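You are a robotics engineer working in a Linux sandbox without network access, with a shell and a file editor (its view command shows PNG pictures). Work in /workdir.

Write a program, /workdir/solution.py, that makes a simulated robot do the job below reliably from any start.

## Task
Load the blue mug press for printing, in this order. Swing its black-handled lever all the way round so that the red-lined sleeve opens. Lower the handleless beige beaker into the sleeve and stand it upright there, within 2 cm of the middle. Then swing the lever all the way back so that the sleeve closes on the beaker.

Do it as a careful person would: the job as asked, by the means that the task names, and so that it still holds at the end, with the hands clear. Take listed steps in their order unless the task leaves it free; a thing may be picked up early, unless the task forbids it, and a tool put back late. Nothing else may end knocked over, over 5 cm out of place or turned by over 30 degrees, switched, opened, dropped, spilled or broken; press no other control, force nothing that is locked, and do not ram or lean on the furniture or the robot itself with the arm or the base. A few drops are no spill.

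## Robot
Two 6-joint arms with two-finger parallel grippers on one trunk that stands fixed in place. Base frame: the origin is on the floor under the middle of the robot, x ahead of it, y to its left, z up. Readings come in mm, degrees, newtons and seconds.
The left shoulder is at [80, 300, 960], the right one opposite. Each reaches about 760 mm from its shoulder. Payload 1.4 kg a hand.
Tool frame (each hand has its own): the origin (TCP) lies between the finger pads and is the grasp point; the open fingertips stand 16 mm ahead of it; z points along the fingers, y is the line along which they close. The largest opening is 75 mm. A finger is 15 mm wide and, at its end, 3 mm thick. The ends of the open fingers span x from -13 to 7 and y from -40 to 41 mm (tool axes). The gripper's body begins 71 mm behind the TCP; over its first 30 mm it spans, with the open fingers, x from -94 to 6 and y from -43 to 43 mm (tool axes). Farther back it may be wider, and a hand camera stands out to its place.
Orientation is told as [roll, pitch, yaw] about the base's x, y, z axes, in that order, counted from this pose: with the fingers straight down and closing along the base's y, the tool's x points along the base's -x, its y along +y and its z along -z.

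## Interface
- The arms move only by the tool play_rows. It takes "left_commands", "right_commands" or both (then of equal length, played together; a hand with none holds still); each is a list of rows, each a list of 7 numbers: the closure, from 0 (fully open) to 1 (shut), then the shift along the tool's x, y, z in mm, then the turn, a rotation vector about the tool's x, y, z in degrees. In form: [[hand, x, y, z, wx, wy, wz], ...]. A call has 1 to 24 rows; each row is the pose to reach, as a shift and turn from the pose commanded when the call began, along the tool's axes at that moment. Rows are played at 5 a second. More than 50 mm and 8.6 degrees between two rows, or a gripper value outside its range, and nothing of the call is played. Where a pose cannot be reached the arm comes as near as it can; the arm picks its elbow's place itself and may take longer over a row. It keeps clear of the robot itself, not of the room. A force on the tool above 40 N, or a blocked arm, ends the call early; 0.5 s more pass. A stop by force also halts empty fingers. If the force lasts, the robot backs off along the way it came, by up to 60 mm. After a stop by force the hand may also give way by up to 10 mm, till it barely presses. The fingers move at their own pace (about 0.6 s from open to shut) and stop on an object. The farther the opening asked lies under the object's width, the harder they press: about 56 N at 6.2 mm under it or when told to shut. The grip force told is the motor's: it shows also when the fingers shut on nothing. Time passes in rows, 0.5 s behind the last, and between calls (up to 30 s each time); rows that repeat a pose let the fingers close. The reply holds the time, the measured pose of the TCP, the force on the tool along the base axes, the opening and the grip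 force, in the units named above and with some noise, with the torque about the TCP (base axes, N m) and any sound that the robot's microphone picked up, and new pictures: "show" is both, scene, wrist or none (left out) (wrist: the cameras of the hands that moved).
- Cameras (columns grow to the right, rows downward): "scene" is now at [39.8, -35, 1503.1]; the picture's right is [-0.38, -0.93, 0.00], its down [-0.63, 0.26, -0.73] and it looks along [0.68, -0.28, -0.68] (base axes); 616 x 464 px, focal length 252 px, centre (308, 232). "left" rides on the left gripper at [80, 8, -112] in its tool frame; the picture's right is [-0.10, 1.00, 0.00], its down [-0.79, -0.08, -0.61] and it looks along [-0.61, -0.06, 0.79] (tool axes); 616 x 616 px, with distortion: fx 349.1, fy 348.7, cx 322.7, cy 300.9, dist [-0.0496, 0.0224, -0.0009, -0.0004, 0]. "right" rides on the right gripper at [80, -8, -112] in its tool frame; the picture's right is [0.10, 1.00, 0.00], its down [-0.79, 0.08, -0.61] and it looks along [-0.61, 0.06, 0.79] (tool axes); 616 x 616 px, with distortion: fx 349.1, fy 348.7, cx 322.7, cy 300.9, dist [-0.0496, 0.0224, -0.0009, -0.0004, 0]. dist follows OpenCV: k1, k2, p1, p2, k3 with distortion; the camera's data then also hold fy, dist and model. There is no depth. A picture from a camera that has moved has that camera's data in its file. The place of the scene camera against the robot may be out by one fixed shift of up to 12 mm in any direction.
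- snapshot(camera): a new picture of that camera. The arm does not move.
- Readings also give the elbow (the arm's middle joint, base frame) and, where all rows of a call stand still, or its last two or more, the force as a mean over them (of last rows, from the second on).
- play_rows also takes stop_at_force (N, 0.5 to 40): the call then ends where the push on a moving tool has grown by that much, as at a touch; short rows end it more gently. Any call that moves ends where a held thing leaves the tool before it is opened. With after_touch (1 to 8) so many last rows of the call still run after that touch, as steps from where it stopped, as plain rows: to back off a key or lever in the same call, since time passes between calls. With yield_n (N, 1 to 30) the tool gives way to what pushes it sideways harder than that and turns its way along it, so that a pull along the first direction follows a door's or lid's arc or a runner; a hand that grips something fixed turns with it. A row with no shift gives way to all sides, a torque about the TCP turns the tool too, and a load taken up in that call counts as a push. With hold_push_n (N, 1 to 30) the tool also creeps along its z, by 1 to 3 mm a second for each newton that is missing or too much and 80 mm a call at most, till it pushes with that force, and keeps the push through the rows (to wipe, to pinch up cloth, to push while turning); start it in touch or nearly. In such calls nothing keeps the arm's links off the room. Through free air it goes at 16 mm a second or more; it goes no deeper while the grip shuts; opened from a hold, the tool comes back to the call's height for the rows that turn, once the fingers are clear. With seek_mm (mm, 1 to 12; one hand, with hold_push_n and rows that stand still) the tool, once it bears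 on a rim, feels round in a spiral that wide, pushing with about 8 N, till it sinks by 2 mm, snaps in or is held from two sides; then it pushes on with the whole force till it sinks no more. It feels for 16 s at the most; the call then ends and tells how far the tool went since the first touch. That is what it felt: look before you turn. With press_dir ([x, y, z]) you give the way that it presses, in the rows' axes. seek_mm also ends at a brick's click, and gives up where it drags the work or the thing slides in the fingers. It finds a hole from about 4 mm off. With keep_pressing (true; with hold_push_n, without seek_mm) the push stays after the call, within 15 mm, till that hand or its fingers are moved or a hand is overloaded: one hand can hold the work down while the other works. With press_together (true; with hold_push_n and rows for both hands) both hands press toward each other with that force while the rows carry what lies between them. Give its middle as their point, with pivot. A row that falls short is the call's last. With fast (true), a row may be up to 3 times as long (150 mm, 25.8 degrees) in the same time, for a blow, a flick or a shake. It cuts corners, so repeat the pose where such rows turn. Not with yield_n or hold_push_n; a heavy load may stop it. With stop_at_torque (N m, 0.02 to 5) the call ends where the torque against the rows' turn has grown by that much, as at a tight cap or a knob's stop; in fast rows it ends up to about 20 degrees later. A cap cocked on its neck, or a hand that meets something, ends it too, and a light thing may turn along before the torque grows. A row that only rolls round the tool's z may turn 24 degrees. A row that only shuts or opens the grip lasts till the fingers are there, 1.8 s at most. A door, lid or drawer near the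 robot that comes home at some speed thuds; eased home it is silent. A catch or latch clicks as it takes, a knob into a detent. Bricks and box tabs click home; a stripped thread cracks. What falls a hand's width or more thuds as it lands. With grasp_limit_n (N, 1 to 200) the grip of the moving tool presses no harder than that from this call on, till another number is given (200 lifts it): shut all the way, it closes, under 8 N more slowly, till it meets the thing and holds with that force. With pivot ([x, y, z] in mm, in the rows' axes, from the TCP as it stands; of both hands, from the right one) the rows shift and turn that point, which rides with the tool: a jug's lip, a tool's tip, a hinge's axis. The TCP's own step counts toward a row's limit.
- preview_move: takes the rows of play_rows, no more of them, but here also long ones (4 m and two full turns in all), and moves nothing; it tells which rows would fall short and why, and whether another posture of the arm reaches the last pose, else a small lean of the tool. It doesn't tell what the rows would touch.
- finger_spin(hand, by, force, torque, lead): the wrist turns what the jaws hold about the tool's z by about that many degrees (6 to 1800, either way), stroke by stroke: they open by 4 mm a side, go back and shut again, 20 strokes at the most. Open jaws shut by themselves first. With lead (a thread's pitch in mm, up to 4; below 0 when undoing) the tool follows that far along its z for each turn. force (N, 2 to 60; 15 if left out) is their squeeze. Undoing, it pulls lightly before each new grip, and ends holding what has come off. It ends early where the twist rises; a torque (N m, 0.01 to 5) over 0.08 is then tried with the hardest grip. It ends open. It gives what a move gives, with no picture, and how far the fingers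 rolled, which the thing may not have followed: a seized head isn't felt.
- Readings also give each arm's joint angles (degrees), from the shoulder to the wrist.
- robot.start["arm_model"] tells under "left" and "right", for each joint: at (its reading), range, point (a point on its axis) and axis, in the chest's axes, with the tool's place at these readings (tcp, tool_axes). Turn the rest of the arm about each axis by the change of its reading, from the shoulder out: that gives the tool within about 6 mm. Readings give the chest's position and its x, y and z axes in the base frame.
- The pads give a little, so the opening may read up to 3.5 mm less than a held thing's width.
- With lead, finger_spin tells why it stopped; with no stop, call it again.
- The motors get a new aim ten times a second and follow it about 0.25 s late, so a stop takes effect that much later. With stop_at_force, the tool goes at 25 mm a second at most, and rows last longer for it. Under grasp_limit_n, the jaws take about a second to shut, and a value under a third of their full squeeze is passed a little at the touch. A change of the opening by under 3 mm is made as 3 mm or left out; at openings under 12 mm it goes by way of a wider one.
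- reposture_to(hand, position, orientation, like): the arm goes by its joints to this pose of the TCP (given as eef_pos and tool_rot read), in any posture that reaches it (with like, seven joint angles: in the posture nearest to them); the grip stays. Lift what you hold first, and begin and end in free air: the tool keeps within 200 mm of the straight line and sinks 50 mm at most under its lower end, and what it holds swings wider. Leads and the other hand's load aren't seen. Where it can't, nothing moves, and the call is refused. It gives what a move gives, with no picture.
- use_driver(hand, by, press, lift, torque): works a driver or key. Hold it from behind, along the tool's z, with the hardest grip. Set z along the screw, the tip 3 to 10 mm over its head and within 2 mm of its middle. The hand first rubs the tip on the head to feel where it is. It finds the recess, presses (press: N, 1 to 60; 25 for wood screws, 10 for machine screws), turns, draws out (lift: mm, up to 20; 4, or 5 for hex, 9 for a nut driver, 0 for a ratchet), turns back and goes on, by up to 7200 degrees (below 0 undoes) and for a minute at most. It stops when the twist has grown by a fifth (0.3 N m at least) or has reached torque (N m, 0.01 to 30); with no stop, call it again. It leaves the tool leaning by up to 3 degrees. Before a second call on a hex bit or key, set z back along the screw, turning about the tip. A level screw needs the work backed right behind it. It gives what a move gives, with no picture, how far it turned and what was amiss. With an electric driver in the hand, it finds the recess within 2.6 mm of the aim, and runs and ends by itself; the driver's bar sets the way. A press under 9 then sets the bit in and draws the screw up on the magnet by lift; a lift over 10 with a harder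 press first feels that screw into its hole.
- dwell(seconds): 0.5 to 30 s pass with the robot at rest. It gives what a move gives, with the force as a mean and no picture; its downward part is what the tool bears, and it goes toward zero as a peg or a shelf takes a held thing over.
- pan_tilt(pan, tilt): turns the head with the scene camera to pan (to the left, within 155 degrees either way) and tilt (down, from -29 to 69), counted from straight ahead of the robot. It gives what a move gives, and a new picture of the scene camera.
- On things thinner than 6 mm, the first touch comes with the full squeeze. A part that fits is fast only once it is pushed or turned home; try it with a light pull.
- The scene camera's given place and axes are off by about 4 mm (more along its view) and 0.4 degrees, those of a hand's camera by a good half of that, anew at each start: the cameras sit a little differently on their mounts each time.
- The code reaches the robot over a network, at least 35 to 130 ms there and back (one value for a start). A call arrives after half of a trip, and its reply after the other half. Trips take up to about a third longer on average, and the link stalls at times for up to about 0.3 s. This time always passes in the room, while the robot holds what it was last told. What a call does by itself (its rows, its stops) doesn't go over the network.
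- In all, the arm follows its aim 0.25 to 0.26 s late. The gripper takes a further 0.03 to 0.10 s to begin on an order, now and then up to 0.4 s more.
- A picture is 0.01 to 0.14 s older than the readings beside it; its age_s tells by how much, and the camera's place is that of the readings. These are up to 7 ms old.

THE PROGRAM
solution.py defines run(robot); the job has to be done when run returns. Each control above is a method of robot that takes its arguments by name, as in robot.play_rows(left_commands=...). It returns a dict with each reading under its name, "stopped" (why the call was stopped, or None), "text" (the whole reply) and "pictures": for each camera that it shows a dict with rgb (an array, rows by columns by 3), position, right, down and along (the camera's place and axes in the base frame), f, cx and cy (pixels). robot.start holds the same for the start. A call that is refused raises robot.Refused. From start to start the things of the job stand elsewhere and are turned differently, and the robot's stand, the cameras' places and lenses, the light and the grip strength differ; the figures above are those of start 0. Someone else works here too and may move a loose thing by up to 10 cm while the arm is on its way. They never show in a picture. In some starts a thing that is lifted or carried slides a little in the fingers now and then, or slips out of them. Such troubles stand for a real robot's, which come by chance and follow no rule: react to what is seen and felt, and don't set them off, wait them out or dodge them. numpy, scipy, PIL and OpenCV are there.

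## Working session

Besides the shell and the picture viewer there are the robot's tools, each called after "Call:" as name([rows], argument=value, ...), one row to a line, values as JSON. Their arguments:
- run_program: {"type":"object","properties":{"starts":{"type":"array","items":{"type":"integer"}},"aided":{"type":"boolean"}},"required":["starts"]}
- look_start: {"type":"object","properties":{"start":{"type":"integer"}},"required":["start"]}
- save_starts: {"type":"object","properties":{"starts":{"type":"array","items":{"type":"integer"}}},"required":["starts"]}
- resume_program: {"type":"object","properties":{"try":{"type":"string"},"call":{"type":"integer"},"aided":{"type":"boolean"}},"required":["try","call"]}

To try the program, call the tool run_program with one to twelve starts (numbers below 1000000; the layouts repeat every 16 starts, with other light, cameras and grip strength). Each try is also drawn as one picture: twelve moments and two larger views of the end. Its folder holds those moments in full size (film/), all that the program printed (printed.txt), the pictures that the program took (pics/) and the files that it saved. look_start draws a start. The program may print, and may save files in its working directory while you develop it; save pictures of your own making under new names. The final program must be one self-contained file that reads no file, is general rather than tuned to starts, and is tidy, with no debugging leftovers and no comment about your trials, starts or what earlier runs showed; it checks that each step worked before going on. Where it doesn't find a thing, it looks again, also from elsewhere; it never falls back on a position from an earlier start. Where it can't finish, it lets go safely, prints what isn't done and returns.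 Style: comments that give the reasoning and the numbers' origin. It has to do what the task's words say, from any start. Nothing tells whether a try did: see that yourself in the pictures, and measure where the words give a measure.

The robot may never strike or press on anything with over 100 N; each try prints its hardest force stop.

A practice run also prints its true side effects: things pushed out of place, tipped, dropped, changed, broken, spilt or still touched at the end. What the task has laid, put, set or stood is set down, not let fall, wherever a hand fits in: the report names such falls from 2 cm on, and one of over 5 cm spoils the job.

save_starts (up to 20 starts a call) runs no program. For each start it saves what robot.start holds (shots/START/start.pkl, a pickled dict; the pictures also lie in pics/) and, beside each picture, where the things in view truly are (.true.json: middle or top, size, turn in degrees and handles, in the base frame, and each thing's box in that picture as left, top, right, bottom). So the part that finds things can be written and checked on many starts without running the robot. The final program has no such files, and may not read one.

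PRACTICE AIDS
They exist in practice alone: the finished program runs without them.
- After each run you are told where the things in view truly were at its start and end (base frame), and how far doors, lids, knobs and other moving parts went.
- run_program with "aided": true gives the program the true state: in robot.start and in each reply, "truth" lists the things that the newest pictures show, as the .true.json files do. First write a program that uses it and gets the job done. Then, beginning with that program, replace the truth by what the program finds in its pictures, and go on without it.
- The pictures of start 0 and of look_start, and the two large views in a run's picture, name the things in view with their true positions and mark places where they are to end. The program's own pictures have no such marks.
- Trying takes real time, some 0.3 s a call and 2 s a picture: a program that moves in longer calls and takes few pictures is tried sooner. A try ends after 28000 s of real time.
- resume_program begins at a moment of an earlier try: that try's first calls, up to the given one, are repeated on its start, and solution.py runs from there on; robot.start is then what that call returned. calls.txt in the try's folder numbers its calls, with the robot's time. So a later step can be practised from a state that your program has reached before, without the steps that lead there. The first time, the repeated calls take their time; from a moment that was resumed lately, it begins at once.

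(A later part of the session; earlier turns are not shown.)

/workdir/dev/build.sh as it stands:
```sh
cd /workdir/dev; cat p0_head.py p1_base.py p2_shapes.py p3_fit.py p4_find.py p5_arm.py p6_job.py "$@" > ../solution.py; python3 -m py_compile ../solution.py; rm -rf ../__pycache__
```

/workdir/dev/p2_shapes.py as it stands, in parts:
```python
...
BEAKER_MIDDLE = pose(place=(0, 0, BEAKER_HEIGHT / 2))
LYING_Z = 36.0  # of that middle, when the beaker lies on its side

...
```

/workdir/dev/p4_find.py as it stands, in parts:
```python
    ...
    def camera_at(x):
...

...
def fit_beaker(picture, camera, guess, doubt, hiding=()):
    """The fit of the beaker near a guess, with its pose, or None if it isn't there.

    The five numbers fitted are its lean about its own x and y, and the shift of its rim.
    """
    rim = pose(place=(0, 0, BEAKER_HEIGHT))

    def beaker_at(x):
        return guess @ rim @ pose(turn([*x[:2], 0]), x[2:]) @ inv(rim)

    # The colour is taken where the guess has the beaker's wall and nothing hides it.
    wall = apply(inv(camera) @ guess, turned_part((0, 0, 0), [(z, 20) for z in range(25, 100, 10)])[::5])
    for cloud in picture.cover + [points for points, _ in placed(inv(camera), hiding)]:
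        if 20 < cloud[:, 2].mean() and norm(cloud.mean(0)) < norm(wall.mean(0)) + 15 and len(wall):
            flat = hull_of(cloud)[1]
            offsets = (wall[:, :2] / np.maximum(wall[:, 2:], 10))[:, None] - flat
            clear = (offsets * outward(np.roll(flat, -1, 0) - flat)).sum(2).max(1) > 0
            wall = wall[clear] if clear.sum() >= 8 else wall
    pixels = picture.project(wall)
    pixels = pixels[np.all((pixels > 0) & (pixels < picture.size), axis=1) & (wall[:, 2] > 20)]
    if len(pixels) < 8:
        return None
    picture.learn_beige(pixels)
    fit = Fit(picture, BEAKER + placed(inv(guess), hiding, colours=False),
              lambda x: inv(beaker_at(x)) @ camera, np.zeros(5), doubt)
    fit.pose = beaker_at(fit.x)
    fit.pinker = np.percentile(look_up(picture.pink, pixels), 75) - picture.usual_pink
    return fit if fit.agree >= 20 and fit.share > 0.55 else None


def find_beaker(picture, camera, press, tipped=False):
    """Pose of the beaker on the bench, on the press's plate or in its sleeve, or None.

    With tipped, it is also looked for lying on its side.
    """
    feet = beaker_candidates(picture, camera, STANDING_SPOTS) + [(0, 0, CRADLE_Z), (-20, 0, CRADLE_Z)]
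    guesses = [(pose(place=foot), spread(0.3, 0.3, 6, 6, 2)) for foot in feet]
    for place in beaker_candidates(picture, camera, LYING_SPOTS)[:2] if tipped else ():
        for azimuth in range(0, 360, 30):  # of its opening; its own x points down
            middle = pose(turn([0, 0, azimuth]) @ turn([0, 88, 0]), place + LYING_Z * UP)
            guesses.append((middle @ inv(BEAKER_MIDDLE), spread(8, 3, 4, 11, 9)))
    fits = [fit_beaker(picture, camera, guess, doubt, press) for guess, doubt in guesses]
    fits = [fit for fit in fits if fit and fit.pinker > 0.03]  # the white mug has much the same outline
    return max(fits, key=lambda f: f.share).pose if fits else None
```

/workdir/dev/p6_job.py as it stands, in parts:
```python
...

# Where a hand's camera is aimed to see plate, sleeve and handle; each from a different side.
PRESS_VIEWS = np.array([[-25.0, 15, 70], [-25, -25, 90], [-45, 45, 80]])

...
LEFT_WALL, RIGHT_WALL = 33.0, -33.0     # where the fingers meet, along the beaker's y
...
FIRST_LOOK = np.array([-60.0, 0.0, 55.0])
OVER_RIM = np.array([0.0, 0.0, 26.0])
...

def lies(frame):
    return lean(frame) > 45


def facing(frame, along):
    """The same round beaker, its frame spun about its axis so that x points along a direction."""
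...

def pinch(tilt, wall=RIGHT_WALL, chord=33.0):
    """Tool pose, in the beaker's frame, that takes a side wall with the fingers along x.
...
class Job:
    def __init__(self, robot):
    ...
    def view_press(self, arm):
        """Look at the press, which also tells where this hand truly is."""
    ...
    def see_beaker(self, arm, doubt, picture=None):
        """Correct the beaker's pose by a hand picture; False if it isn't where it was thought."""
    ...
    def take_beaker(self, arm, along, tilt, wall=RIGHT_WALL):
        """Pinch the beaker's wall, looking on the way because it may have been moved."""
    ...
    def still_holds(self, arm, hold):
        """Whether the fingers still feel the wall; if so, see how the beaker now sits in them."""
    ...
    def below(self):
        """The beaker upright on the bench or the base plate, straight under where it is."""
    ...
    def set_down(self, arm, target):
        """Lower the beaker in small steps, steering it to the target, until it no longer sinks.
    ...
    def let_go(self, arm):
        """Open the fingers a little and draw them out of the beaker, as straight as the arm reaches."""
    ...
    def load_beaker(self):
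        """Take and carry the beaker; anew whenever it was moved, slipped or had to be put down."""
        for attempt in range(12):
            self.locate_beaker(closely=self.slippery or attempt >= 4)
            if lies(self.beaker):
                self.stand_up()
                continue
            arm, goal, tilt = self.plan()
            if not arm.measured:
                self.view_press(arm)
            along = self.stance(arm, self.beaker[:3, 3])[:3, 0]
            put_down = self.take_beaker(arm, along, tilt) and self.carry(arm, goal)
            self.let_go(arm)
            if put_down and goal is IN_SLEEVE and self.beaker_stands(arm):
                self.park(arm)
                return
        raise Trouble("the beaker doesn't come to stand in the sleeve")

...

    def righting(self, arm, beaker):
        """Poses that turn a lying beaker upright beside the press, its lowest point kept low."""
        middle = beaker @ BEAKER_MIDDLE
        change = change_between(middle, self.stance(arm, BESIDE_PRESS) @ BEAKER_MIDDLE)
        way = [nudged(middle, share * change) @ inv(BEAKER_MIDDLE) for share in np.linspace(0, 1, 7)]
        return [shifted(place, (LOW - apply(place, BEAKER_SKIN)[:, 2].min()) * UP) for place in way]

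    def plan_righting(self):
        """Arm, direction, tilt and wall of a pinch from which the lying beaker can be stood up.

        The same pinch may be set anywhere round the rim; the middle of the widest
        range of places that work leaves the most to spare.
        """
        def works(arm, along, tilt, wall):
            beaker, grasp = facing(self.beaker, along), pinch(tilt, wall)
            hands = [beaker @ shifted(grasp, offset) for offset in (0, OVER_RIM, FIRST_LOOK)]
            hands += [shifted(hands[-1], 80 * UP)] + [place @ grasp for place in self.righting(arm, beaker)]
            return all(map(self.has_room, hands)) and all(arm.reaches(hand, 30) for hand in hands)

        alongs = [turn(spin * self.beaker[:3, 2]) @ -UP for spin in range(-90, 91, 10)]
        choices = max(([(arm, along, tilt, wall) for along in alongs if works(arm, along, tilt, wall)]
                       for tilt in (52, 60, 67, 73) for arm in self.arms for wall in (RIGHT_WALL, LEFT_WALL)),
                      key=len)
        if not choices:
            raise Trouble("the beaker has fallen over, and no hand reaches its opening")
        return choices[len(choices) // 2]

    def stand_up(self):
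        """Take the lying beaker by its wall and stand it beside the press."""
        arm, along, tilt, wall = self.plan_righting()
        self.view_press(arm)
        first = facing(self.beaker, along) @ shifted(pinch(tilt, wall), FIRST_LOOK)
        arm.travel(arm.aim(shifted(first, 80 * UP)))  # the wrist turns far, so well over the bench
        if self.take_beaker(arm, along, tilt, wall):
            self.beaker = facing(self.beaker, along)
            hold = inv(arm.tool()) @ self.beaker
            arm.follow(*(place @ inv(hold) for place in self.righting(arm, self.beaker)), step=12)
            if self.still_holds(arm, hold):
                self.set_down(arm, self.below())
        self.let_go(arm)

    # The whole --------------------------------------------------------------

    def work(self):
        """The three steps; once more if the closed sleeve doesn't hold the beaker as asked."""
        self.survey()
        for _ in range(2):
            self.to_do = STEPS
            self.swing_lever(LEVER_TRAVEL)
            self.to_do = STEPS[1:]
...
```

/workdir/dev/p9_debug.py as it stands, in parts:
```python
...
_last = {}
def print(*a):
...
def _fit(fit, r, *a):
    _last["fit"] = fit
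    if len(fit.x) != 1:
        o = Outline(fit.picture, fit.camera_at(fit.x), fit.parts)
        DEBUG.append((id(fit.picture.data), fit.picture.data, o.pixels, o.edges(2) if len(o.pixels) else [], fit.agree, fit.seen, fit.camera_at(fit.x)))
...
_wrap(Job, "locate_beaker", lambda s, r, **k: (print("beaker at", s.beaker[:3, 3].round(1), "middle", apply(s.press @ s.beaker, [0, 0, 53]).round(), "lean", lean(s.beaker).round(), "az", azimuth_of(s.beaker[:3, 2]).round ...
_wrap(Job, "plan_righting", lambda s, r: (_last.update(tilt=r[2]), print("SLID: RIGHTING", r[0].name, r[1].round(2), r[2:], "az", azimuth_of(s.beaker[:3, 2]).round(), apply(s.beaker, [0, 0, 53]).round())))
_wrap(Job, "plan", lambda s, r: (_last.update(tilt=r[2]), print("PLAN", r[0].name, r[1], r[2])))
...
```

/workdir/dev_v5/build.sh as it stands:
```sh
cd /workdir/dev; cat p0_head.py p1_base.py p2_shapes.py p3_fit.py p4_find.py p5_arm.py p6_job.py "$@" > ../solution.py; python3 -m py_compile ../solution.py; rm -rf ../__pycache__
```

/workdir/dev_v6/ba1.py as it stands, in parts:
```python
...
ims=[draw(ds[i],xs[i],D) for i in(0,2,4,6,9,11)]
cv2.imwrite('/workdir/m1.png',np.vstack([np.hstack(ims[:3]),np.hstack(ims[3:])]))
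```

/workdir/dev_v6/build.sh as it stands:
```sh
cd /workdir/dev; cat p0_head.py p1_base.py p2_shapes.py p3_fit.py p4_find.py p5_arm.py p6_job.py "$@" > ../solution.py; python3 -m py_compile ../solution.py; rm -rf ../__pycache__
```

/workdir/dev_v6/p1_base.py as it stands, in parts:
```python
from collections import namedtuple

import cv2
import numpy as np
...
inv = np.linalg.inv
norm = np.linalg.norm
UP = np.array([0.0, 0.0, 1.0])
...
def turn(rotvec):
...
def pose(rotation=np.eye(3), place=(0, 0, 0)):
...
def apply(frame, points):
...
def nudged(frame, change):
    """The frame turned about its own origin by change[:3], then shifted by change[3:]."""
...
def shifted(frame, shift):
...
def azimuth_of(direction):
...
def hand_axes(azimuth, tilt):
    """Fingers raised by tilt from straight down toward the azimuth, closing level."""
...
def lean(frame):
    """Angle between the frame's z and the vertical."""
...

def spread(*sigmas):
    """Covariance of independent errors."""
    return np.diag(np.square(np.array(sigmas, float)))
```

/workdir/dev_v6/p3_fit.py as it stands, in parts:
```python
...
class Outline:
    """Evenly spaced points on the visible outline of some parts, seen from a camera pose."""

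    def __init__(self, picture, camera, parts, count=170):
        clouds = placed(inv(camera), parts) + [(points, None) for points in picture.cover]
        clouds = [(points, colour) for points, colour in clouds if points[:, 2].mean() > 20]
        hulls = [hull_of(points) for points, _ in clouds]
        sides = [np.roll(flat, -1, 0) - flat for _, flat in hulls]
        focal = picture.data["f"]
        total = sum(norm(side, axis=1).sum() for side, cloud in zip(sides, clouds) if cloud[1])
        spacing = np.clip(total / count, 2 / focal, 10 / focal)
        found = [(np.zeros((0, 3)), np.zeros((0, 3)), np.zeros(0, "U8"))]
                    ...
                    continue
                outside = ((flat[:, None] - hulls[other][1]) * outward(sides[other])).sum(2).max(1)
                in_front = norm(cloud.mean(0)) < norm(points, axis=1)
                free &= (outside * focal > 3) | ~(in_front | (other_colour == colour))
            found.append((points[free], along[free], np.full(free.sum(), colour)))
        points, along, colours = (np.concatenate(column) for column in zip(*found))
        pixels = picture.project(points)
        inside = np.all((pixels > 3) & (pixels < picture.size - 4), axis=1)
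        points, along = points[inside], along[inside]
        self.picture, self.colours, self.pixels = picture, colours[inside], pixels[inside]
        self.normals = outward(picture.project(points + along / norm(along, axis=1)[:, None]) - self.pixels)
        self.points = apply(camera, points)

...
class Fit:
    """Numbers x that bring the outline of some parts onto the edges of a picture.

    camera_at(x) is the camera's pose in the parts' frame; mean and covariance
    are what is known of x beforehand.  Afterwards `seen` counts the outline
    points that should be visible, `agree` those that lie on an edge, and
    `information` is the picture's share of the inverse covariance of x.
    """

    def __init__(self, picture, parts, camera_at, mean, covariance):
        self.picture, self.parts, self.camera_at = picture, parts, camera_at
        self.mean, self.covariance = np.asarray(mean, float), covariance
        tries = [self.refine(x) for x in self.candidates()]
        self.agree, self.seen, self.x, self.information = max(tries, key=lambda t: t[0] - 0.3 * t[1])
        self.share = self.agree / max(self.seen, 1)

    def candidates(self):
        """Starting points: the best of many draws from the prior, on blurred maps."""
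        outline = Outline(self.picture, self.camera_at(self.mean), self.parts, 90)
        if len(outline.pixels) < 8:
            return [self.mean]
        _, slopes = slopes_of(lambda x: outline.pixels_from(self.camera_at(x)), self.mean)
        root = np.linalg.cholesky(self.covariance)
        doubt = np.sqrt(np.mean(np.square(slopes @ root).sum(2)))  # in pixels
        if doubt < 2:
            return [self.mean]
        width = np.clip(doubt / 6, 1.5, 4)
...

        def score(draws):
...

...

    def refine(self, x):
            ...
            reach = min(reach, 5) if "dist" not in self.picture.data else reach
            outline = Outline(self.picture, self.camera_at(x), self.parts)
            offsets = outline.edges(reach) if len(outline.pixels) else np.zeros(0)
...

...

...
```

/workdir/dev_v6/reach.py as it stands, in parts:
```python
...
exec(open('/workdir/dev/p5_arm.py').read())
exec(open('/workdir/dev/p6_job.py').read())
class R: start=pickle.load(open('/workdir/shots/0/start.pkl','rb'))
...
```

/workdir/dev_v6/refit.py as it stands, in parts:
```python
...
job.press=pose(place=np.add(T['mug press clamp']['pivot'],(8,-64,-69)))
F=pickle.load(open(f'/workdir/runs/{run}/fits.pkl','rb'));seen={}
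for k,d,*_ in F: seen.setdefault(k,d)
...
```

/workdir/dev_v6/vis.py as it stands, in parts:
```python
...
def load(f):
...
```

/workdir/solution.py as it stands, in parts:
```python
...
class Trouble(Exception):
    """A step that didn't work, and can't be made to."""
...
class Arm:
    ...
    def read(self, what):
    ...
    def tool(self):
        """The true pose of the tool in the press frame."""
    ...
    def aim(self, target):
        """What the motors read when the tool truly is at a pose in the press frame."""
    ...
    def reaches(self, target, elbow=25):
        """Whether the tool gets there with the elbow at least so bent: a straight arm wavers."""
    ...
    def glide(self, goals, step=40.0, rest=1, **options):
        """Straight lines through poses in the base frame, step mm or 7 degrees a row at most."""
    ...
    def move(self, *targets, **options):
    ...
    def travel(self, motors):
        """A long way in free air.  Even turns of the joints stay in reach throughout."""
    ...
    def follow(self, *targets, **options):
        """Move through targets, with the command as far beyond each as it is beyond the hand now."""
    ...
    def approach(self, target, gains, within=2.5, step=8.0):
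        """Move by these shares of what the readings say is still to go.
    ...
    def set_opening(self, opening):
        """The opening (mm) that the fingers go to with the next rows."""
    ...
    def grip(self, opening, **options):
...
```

```bash
cd /workdir; f(){ sed -n "/LOST forced/,/^PLAN/p" runs/$1/log.txt | grep -v "TRUE mug" | sed -E 's/ lag \[[^]]*\]//; s/ +/ /g' | cut -c1-150; }; f 038_start626 | grep -v "look\| t " | head -70; ls runs/038_start626/pics | grep png | tr '\n' ' '; echo; ls runs/038_start620/pics | grep png | tr '\n' ' '
```

```text
LOST forced toward 119
beaker at [ -73.5 -226.5 35.5] middle [ 506. -122. 926.] lean 90.0 az 103.0
 TRUE bisque beaker [517.0, -120.0, 912.0] 88 None
SLID: RIGHTING left [ 0.98 0.22 -0. ] (73, -33.0) az 103.0 [ -85. -175. 36.]
 beaker 53 91 foot [ -50.1 -223.1 34.3] lean 87.9
 TRUE bisque beaker [517.0, -120.0, 912.0] 88 None
 beaker 47 79 foot [ -54. -220.5 34.8] lean 87.7
 TRUE bisque beaker [517.0, -120.0, 912.0] 88 None
 beaker not seen 54 103
 TRUE bisque beaker [517.0, -120.0, 912.0] 88 None
 width 0.0
 beaker not seen 52 100
 TRUE bisque beaker [517.0, -120.0, 912.0] 88 None
beaker at [ -73.9 -226.9 35.6] middle [ 506. -122. 927.] lean 90.0 az 103.0
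 TRUE bisque beaker [517.0, -120.0, 912.0] 88 None
SLID: RIGHTING left [ 0.98 0.21 -0. ] (73, -33.0) az 103.0 [ -85. -175. 36.]
 beaker 47 83 foot [ -53. -222.9 34.3] lean 87.7
 TRUE bisque beaker [517.0, -120.0, 912.0] 88 None
 beaker 49 79 foot [ -57.6 -218.3 33.7] lean 87.6
 TRUE bisque beaker [517.0, -120.0, 912.0] 88 None
 beaker not seen 51 101
 TRUE bisque beaker [517.0, -120.0, 912.0] 88 None
 width 0.0
 beaker not seen 49 101
 TRUE bisque beaker [517.0, -120.0, 912.0] 88 None
beaker at [ -68.9 -223.2 32.4] middle [ 506. -120. 926.] lean 86.0 az 108.0
 TRUE bisque beaker [517.0, -120.0, 912.0] 88 None
SLID: RIGHTING right [ 0.95 0.25 -0.18] (73, -33.0) az 108.0 [ -85. -173. 36.]
 beaker not seen 42 88
 TRUE bisque beaker [517.0, -120.0, 912.0] 88 None
beaker at [ -70.6 -224.7 33.5] middle [ 506. -121. 927.] lean 87.0 az 106.0
 TRUE bisque beaker [517.0, -120.0, 912.0] 88 None
SLID: RIGHTING right [ 0.96 0.23 -0.18] (73, -33.0) az 106.0 [ -85. -174. 36.]
 beaker not seen 41 86
 TRUE bisque beaker [517.0, -120.0, 912.0] 88 None
beaker at [ -74.2 -227.3 36.1] middle [ 505. -122. 927.] lean 90.0 az 103.0
 TRUE bisque beaker [517.0, -120.0, 912.0] 88 None
SLID: RIGHTING left [ 0.98 0.21 -0. ] (73, -33.0) az 103.0 [ -86. -176. 36.]
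 beaker 50 87 foot [ -52.8 -222.3 34.2] lean 87.6
 TRUE bisque beaker [517.0, -120.0, 912.0] 88 None
 beaker 48 79 foot [ -57.5 -217.6 33.8] lean 87.6
 TRUE bisque beaker [517.0, -120.0, 912.0] 88 None
 beaker 56 99 foot [ -64.6 -220.5 33.7] lean 87.5
 TRUE bisque beaker [517.0, -120.0, 912.0] 88 None
 width 2.7
 beaker 65 106 foot [ -66.3 -222. 34.1] lean 87.5
 TRUE bisque beaker [517.0, -120.0, 912.0] 88 None
 beaker 62 108 foot [ -66.1 -221.6 33.6] lean 87.5
 TRUE bisque beaker [517.0, -120.0, 912.0] 88 None
 width 2.7
 beaker 91 104 foot [-110.9 -152.5 5.5] lean 2.9
 TRUE bisque beaker [490.0, -107.0, 936.0] 3 None
 hold [2.3 1.9 0.4 6.2 1. 1.2] True
 set down True [-108.7 -156. 2.6]
beaker at [-110.2 -165.5 3.1] middle [ 481. -112. 947.] lean 0.0 az 147.0
 TRUE bisque beaker [490.0, -112.0, 933.0] 0 None
PLAN left [ 1. 0. 24.] 54
000_left.png 000_right.png 000_scene.png 007_scene.png 010_left.png 012_left.png 029_left.png 032_scene.png 035_right.png 037_right.png 040_right.png 047_right.png 050_right.png 054_right.png 067_right.png 070_right.png 074_left.png 079_left.png 081_left.png 087_left.png 089_left.png 097_right.png 100_right.png 104_left.png 109_left.png 111_left.png 115_left.png 117_left.png 125_right.png 127_right.png 132_right.png 135_right.png 142_right.png 145_right.png 149_right.png 152_right.png 159_right.png 161_right.png 165_left.png 169_left.png 171_left.png 177_left.png 182_left.png 185_left.png 192_left.png 203_right.png 205_right.png 208_left.png 211_left.png 215_left.png 218_left.png 221_left.png 224_left.png 226_left.png 229_left.png 238_left.png 241_left.png 244_left.png 255_left.png 258_left.png 
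000_left.png 000_right.png 000_scene.png 007_scene.png 009_left.png 012_left.png 029_left.png 031_scene.png 034_left.png 036_left.png 042_left.png 048_left.png 053_left.png 057_left.png 070_right.png 072_right.png 077_right.png 081_right.png 083_right.png 089_right.png 092_right.png 096_right.png 102_right.png 112_right.png 114_right.png 119_left.png 121_left.png 125_left.png 135_left.png 139_left.png 143_left.png 148_left.png 156_right.png 158_right.png 162_left.png 166_left.png 168_left.png 175_left.png 178_left.png 181_left.png 187_left.png 199_right.png 201_right.png 205_left.png 207_left.png 211_left.png 217_left.png 221_left.png 225_left.png 230_left.png 232_left.png 234_left.png 245_left.png 249_left.png 251_left.png 263_left.png 265_left.png 
```

```bash
cd /workdir; cat > dev/fitview.py <<'E'
import sys,pickle,numpy as np,cv2,glob
run=sys.argv[1]; names=sys.argv[2:]
D=pickle.load(open(f'/workdir/runs/{run}/fits.pkl','rb'))
tiles=[]
for n in names:
    f=glob.glob(f'/workdir/runs/{run}/pics/{int(n):03d}_*.png')[0]; im=cv2.imread(f)
    same=[d for d in D if d[1]['rgb'].shape==im.shape and np.array_equal(d[1]['rgb'][::16,::16,::-1],im[::16,::16])]
    d=same[-1] if len(same)<5 else max(same[1:],key=lambda d:d[4]/max(d[5],1)*(d[4]>=20))
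    for q,x in zip(d[2],d[3]): cv2.circle(im,tuple(np.round(q*16).astype(int)),24,(0,200,0) if abs(x)<1.2 else (255,0,255),-1,cv2.LINE_AA,4)
    t=cv2.resize(im[::-1,::-1],(500,500),interpolation=cv2.INTER_AREA)
    cv2.putText(t,f'{n} {d[4]}/{d[5]}',(5,20),0,.7,(0,0,255),2); tiles.append(t)
while len(tiles)%3: tiles.append(0*tiles[0])
cv2.imwrite('/workdir/m1.png',np.vstack([np.hstack(tiles[i:i+3]) for i in range(0,len(tiles),3)]))
E
python3 dev/fitview.py 038_start626 70 79 81 87 135 182
```

```text
(no output)
```

View /workdir/m1.png

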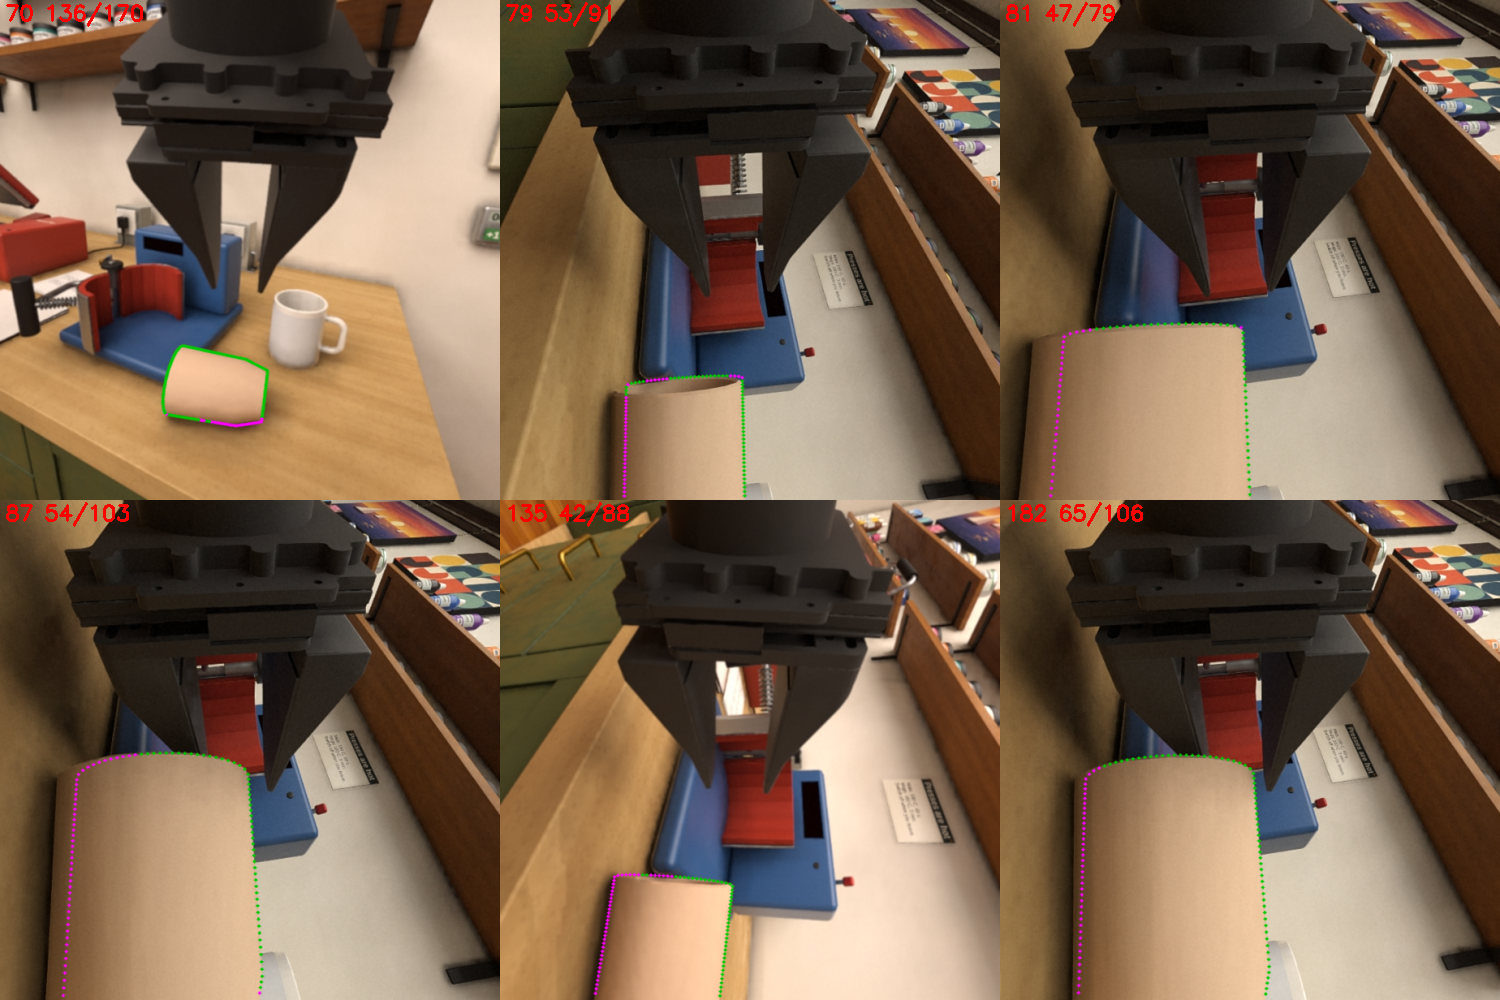

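```bash
cd /workdir; python3 - <<'E'
def edit(p,*pairs):
    s=open(p).read()
    for old,new in pairs:
        assert s.count(old)==1,(p,old)
        s=s.replace(old,new)
    open(p,'w').write(s)
edit('dev/p2_shapes.py',("LYING_Z = 36.0","LYING_Z = 33.0"))
edit('dev/p3_fit.py',
 ('''    def __init__(self, picture, camera, parts, count=170):''','''    def __init__(self, picture, camera, parts, lit, count=170):'''),
 ('''axis=1)
        points, along = points[inside], along[inside]''','''axis=1) & lit(apply(camera, points))
        points, along = points[inside], along[inside]'''),
 ('''    are what is known of x beforehand.  Afterwards `seen` counts the outline
    points that should be visible, `agree` those that lie on an edge, and
    `information` is the picture's share of the inverse covariance of x.''',
  '''    are what is known of x beforehand; lit(points) tells which have light enough.
    Afterwards `seen` counts the outline points that should be visible, `agree`
    those that lie on an edge, and `information` is the picture's share of the
    inverse covariance of x.'''),
 ('''    def __init__(self, picture, parts, camera_at, mean, covariance):
        self.picture, self.parts, self.camera_at = picture, parts, camera_at''','''    def __init__(self, picture, parts, camera_at, mean, covariance, lit=lambda points: True):
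        self.picture, self.parts, self.camera_at, self.lit = picture, parts, camera_at, lit'''),
 ("self.camera_at(self.mean), self.parts, 90)","self.camera_at(self.mean), self.parts, self.lit, 90)"),
 ("Outline(self.picture, self.camera_at(x), self.parts)","Outline(self.picture, self.camera_at(x), self.parts, self.lit)"))
edit('dev/p1_base.py',('''def spread(*sigmas):''','''def lies(frame):
    return lean(frame) > 45


def spread(*sigmas):'''))
edit('dev/p4_find.py',
 ('''    # The colour is taken where''','''    def lit(points):  # lying, it has its underside in its own shadow
        return (apply(guess, points)[:, 2] > 16) | (not lies(guess))

    # The colour is taken where'''),
 ("np.zeros(5), doubt)\n    fit.pose","np.zeros(5), doubt, lit)\n    fit.pose"),
 ('''        for azimuth in range(0, 360, 30):  # of its opening; its own x points down
            middle = pose(turn([0, 0, azimuth]) @ turn([0, 88, 0]), place + LYING_Z * UP)
            guesses.append((middle @ inv(BEAKER_MIDDLE), spread(8, 3, 4, 11, 9)))
''','''        # Its opening may point any way, and near the base plate it may rest on that.
        poses = [(azimuth, 88, LYING_Z) for azimuth in range(0, 360, 30)]
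        poses += [(azimuth, 66, 47) for azimuth in range(0, 150, 30) if norm(place) < 210]
        for azimuth, leaning, height in poses:
            middle = pose(turn([0, 0, azimuth]) @ turn([0, leaning, 0]), place + height * UP)
            guesses.append((middle @ inv(BEAKER_MIDDLE), spread(8, 4, 4, 11, 9)))
'''))
s=open('dev/p6_job.py').read()
a=s.index("    def plan_righting("); b=s.index("    # The whole ---")
s=s[:a]+'''    def plan_righting(self):
        """Arm, direction, tilt and wall of a pinch from which the lying beaker is stood up, or None.

        The same pinch may be set anywhere round the rim; the middle of a range
        of places that work leaves something to spare.
        """
        def works(arm, along, tilt, wall):
            beaker, grasp = facing(self.beaker, along), pinch(tilt, wall)
            hands = [beaker @ shifted(grasp, offset) for offset in (0, OVER_RIM, FIRST_LOOK)]
            hands += [shifted(hands[-1], 80 * UP)] + [place @ grasp for place in self.righting(arm, beaker)]
            return self.may_go(arm, hands)

        alongs = [turn(spin * self.beaker[:3, 2]) @ -UP for spin in range(-80, 81, 10)]
        for tilt, arm, wall in product((52, 60, 68), self.arms, (RIGHT_WALL, LEFT_WALL)):
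            good = [along for along in alongs if works(arm, along, tilt, wall)]
            if len(good) >= 2:
                return arm, good[len(good) // 2], tilt, wall
        return None

    def stand_up(self, arm, along, tilt, wall):
        """Take the lying beaker by its wall and stand it beside the press."""
        self.view_press(arm)
        first = facing(self.beaker, along) @ shifted(pinch(tilt, wall), FIRST_LOOK)
        arm.travel(arm.aim(shifted(first, 80 * UP)))  # the wrist turns far, so well over the bench
        if self.take_beaker(arm, along, tilt, wall):
            self.beaker = facing(self.beaker, along)
            hold = inv(arm.tool()) @ self.beaker
            arm.follow(*(place @ inv(hold) for place in self.righting(arm, self.beaker)), step=12)
            if self.still_holds(arm, hold):
                self.set_down(arm, self.below())
        self.let_go(arm)

    def foot_grasps(self, tilt, swing):
        """Tool poses: over, before and on the lying beaker's foot, along a swing, and off it again.

        The pads cover its last 19 mm, where it is 9 mm narrower than they open.
        """
        grasp = pose(hand_axes(azimuth_of(self.beaker[:3, 2]), tilt), apply(self.beaker, (0, 0, 4)))
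        middle = self.beaker @ BEAKER_MIDDLE
        change = np.r_[0, 0, swing, ROOM_TO_LIE - middle[:3, 3]]
        swung = [nudged(middle, share * change) @ inv(middle) @ grasp for share in (0, 0.3, 0.65, 1)]
        before, after = (hand @ pose(place=(8, 0, -45)) for hand in (grasp, swung[-1]))
        return [shifted(before, 90 * UP), before, *swung, after, shifted(after, 90 * UP)]

    def swing_round(self):
        """Turn a beaker whose opening faces away from both arms, by its narrow foot."""
        for swing, tilt, arm in product((-100, -75, 60, -50), (45, 35), self.arms):
            if self.may_go(arm, self.foot_grasps(tilt, swing)):
                break
        else:
            raise Trouble("the beaker has fallen over where no hand reaches it")
        arm.set_opening(75)
        self.view_press(arm)
        over, before, *_ = self.foot_grasps(tilt, swing)
        arm.travel(arm.aim(over))
        arm.move(before, step=20)
        if self.see_beaker(arm, spread(3, 2, 4, 6, 6)):
            over, _, grasp, *swung, after, risen = self.foot_grasps(tilt, swing)
            arm.approach(grasp, (0.6, 0.7, 0.8, 0.8, 0.8))
            if arm.grip(0, grasp_limit_n=20) > 50:  # a harder squeeze would shoot the tapered foot out
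                arm.follow(*(shifted(hand, 6 * UP) for hand in swung), step=12)
            arm.grip(75)
        arm.glide([arm.command @ pose(place=(8, 0, -45)), shifted(arm.command @ pose(place=(8, 0, -45)), 90 * UP)], step=15)

'''+s[b:]
open('dev/p6_job.py','w').write(s)
edit('dev/p6_job.py',
 ('''def lies(frame):
    return lean(frame) > 45


''',''),
 ('''                self.stand_up()
''','''                righting = self.plan_righting()
                self.stand_up(*righting) if righting else self.swing_round()
'''),
 ('''    def righting(self, arm, beaker):''','''    def may_go(self, arm, hands):
        return all(map(self.has_room, hands)) and all(arm.reaches(hand, 30) for hand in hands)

    def righting(self, arm, beaker):'''),
 ('''
# Where a hand's camera is aimed''','''ROOM_TO_LIE = np.array([-95.0, -215.0, LYING_Z])       # for its middle: 100 mm from the plate

# Where a hand's camera is aimed'''))
edit('dev/p0_head.py',("from collections import namedtuple\n","from collections import namedtuple\nfrom itertools import product\n"))
edit('dev/p9_debug.py',("Outline(fit.picture, fit.camera_at(fit.x), fit.parts)","Outline(fit.picture, fit.camera_at(fit.x), fit.parts, fit.lit)"),
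 ('''(_last.update(tilt=r[2]), print("SLID: RIGHTING", r[0].name, r[1].round(2), r[2:],''','''(r and _last.update(tilt=r[2]), print("SLID: RIGHTING", r and (r[0].name, r[1].round(2).tolist(), r[2:]),'''))
E
sh dev/build.sh; cat > dev/right_cov.py <<'E'
import sys,pickle,time,numpy as np
from multiprocessing import Pool
exec(open('/workdir/solution.py').read().split("# practice only")[0])
class R: start=pickle.load(open('/workdir/shots/554/start.pkl','rb'))
class Stop(Exception): pass
def one(arg):
    cradle,centre,az=arg
    job=Job(R); job.press=pose(place=(*cradle,880)); job.lever=58
    job.beaker=pose(turn([0,0,az])@turn([0,88,0]),(*centre,LYING_Z))@inv(BEAKER_MIDDLE)
    r=job.plan_righting()
    if r: return f"{r[0].name[0].upper()}{r[2]}"
    got=[]; fg=job.foot_grasps
    job.foot_grasps=lambda *a:(got.append(a),fg(*a))[1]
    def vp(arm): got.append(arm.name[0]); raise Stop
    job.view_press=vp
    try: job.swing_round()
    except Stop: return f"{got[-1]}{got[-2][1]:+d}"
    except Trouble: return '---'
if __name__=='__main__':
    A=range(-160,181,20)
    print(' '*25,' '.join(f'{a:>5}' for a in A))
    for cradle in ((598,-50),(598,50),(648,150)):
        for centre in ((-47,-180),(-95,-215),(-150,-140),(-90,-300),(-20,-250)):
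            with Pool(2) as P: res=P.map(one,[(cradle,np.array(centre,float),az) for az in A])
            print(f'{str(cradle):>11} {str(centre):>13}',' '.join(f'{r:>5}' for r in res),flush=True)
E
time OMP_NUM_THREADS=1 python3 dev/right_cov.py
```

```text
                           -160  -140  -120  -100   -80   -60   -40   -20     0    20    40    60    80   100   120   140   160   180Traceback (most recent call last):
  File "<stdin>", line 132, in <module>
  File "<stdin>", line 4, in edit
AssertionError: ('dev/p0_head.py', 'from collections import namedtuple\n')
multiprocessing.pool.RemoteTraceback: 
"""
Traceback (most recent call last):
  File "/workdir/dev/right_cov.py", line 10, in one
    r=job.plan_righting()
  File "<string>", line 1289, in plan_righting
NameError: name 'product' is not defined
"""

The above exception was the direct cause of the following exception:

Traceback (most recent call last):
  File "/workdir/dev/right_cov.py", line 24, in <module>
    with Pool(2) as P: res=P.map(one,[(cradle,np.array(centre,float),az) for az in A])
                           ~~~~~^^^^^^^^^^^^^^^^^^^^^^^^^^^^^^^^^^^^^^^^^^^^^^^^^^^^^^
NameError: name 'product' is not defined

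real	0m0.859s
user	0m0.773s
sys	0m0.189s
```

```bash
cd /workdir; sed -i 's/^from collections import namedtuple$/from collections import namedtuple\nfrom itertools import product/' dev/p1_base.py; python3 - <<'E'
def edit(p,*pairs):
    s=open(p).read()
    for old,new in pairs:
        assert s.count(old)==1,(p,old)
        s=s.replace(old,new)
    open(p,'w').write(s)
edit('dev/p9_debug.py',("Outline(fit.picture, fit.camera_at(fit.x), fit.parts)","Outline(fit.picture, fit.camera_at(fit.x), fit.parts, fit.lit)"),
 ('''(_last.update(tilt=r[2]), print("SLID: RIGHTING", r[0].name, r[1].round(2), r[2:],''','''(r and _last.update(tilt=r[2]), print("SLID: RIGHTING", r and (r[0].name, r[1].round(2).tolist(), r[2:]),'''))
E
sh dev/build.sh; time OMP_NUM_THREADS=1 python3 dev/right_cov.py
```

```text
                           -160  -140  -120  -100   -80   -60   -40   -20     0    20    40    60    80   100   120   140   160   180
 (598, -50)   (-47, -180)   ---   R52   R52   R52   R60   ---  r+60  r+60  r+60  r-75  r-75 r-100   ---   ---   R52   R52   R52   ---
 (598, -50)   (-95, -215)   ---   R52   R52   R52   R60   ---  r+60  r+60  r+60  r-75  r-75 r-100   ---   R52   R52   R52   ---   ---
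 (598, -50)  (-150, -140)   ---   ---   R52   R52   R60   ---  r+60  r+60  r+60  r-75  r-75 r-100   ---   R60   R52   R52   R52   ---
 (598, -50)   (-90, -300)   ---   R52   R52   R52   R60  r+60  r+60  r+60  r+60  r-75  r-75   ---   R68   R52   R52   R52   ---   ---
 (598, -50)   (-20, -250)   ---   R52   R52   R52   R60   ---  r+60  r+60  r+60  r-75  r-75   ---   ---   R68   R52   R52   ---   ---
  (598, 50)   (-47, -180)   ---   ---   R52   R52   R60   ---   ---  r+60  r+60  r-50  r-75 r-100   ---   ---   R52   R52   R52   ---
  (598, 50)   (-95, -215)   ---   ---   R52   R52   R60   ---  r+60  r+60  r+60  r-50  r-75 r-100   ---   L52   R52   R52   R52   ---
  (598, 50)  (-150, -140)   ---   ---   R52   R52   R60   ---   ---  r+60  r+60  r-50  r-75 r-100 r-100   R60   R52   R52   R52   ---
  (598, 50)   (-90, -300)   ---   R52   R52   R52   R60   ---  r+60  r+60  r+60  r-50  r-75 r-100   L68   L52   R52   R52   ---   ---
  (598, 50)   (-20, -250)   ---   R52   R52   R52   R60   ---  r+60  r+60  r+60  r-50  r-75 r-100   ---   R68   R52   R52   R52   ---
 (648, 150)   (-47, -180)   L52   L52   R52   R52   R60   ---   ---   ---  r+60   ---  r-50  r-75   ---   ---   L52   R52   R52   R52
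 (648, 150)   (-95, -215)   L52   L52   R52   R52   R60  l+60   ---  r+60  r+60   ---  r-50  r-75   ---   L52   L52   R52   R52   L52
 (648, 150)  (-150, -140)   L52   L52   L52   R52   R60  l+60   ---   ---  r+60  l-75  r-50  r-75 r-100   L68   L52   R52   R52   L52
 (648, 150)   (-90, -300)   L52   L52   R52   R52   R60   ---  r+60  r+60  r+60   ---  r-50  r-75   L68   L52   R52   R52   L52   L52
 (648, 150)   (-20, -250)   L52   L52   R52   R52   R60   ---   ---  r+60  r+60   ---  r-50  r-75   ---   L68   L60   R52   R52   L52
real	1m40.705s
user	2m37.596s
sys	0m3.354s
```

```bash
cd /workdir; python3 - <<'E'
def edit(p,*pairs):
    s=open(p).read()
    for old,new in pairs:
        assert s.count(old)==1,(p,old)
        s=s.replace(old,new)
    open(p,'w').write(s)
edit('dev/p6_job.py',
 ("product((52, 60, 68), self.arms","product((52, 60, 68, 42), self.arms"),
 ("range(-80, 81, 10)","range(-80, 81, 8)"),
 ("ROOM_TO_LIE = np.array([-95.0, -215.0, LYING_Z])       #","ROOM_TO_LIE = np.array([-115.0, -235.0, LYING_Z])      #"),
 ('''        for swing, tilt, arm in product((-100, -75, 60, -50), (45, 35), self.arms):
''','''        azimuth = azimuth_of(self.beaker[:3, 2])
        swings = sorted((goal - azimuth for goal in (115, -100, 100, -85)), key=lambda swing: abs(swing) // 45)
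        for swing, tilt, arm in product(swings + [-0.7 * azimuth], (32, 45, 20, 10), self.arms):
'''))
s=open('dev/right_cov.py').read().replace('''f"{got[-1]}{got[-2][1]:+d}"''','''f"{got[-1]}{got[-2][0]}>{az+got[-2][1]:.0f}"''').replace(':>5',':>8').replace("((-47,-180),(-95,-215),(-150,-140),(-90,-300),(-20,-250))","((-47,-180),(-115,-235),(-150,-140),(-20,-250))")
open('dev/right_cov.py','w').write(s)
E
sh dev/build.sh; time OMP_NUM_THREADS=1 python3 dev/right_cov.py
```

```text
                              -160     -140     -120     -100      -80      -60      -40      -20        0       20       40       60       80      100      120      140      160      180
 (598, -50)   (-47, -180)      ---      R52      R52      R52      R60      ---  r32>-12   r32>-6    r32>0    r32>6   r32>12   r45>18      ---      ---      R52      R52      R52      ---
 (598, -50)  (-115, -235)      ---      R52      R52      R52      R60  r45>-18  r32>-12   r32>-6    r32>0    r32>6   r32>12   r32>18      L68      R52      R52      R52      ---      ---
 (598, -50)  (-150, -140)      ---      ---      R52      R52      R60      ---  r32>-12   r32>-6    r32>0    r32>6   r32>12   r32>18      ---      R60      R52      R52      R52      ---
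 (598, -50)   (-20, -250)      R52      R52      R52      R52      R60      ---  r32>-12   r32>-6    r32>0    r32>6   r32>12      ---      ---      R68      R52      R52      R52      ---
  (598, 50)   (-47, -180)      ---      R52      R52      R52      R60      ---      ---   r32>-6    r32>0    r32>6   r32>12   r32>18      ---      ---      L52      R52      R52      R42
  (598, 50)  (-115, -235)      ---      ---      R52      R52      R60      ---  r32>-12   r32>-6    r32>0    r32>6   r32>12   r32>18      L68      L52      R52      R52      R52      ---
  (598, 50)  (-150, -140)      ---      ---      R42      R52      R60      ---      ---   r32>-6    r32>0    r32>6   r32>12   r32>18   r32>24      R60      R52      R52      R52      ---
  (598, 50)   (-20, -250)      ---      R52      R52      R52      R60      ---  r45>-12   r32>-6    r32>0    r32>6   r32>12   r45>18      ---      R68      R52      R52      R52      ---
 (648, 150)   (-47, -180)      L52      L52      L52      R52      R60      ---  l45>-12   l45>-6    r45>0    r45>6   r45>12   r45>18      ---      ---      L52      R52      R52      R52
 (648, 150)  (-115, -235)      L52      L52      R52      R52      R60  l45>-18  l45>-12   r32>-6    r32>0    r32>6   r32>12   r32>18      L68      L52      L52      R52      R52      L52
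 (648, 150)  (-150, -140)      L52      L52      L52      R52      R60  l45>-18  l45>-12   l45>-6    r32>0    r32>6   r32>12   r32>18   r45>24      L68      L52      R52      R52      L52
 (648, 150)   (-20, -250)      L52      L52      R52      R52      R60      ---      ---   r45>-6    r45>0    r45>6   r45>12   r45>18      ---      L68      L60      R52      R52      L52
real	1m56.733s
user	3m14.414s
sys	0m2.588s
```

```bash
cd /workdir; ls; ls dev; wc -l dev/p*.py solution.py; md5sum dev/solution_035.py
```

```text
dev
dev_v1
dev_v2
dev_v3
dev_v4
dev_v5
dev_v6
m1.png
m2.png
m_left.png
m_right.png
pics
runs
shots
solution.py
start0
tab.py
arm.py
ba1.pkl
ba1.py
build.sh
camchk.py
common.py
corp.py
elbows.py
ex1.py
ex2.py
exp1.py
fing.py
fit0.py
fits.py
fitview.py
heads.py
jo.py
lib.py
mont.py
ov.py
p0_head.py
p1_base.py
p2_shapes.py
p3_fit.py
p4_find.py
p5_arm.py
p6_job.py
p8_corpus.py
p8_drop.py
p8_slippery.py
p8_tip.py
p9_debug.py
reach.py
reach2.py
reach3.py
rect.py
rect2.py
refit.py
refit2.py
right_cov.py
sheet.py
show.py
solution_011.py
solution_025.py
solution_035.py
sumry.py
t1.py
t2.py
vis.py
zoom.py
     7 dev/p0_head.py
    76 dev/p1_base.py
    88 dev/p2_shapes.py
   232 dev/p3_fit.py
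   131 dev/p4_find.py
   256 dev/p5_arm.py
   591 dev/p6_job.py
    14 dev/p8_corpus.py
    22 dev/p8_drop.py
     6 dev/p8_slippery.py
    26 dev/p8_tip.py
    64 dev/p9_debug.py
  1381 solution.py
  2894 total
af2579101e654925cd514769f2830b79  dev/solution_035.py
```

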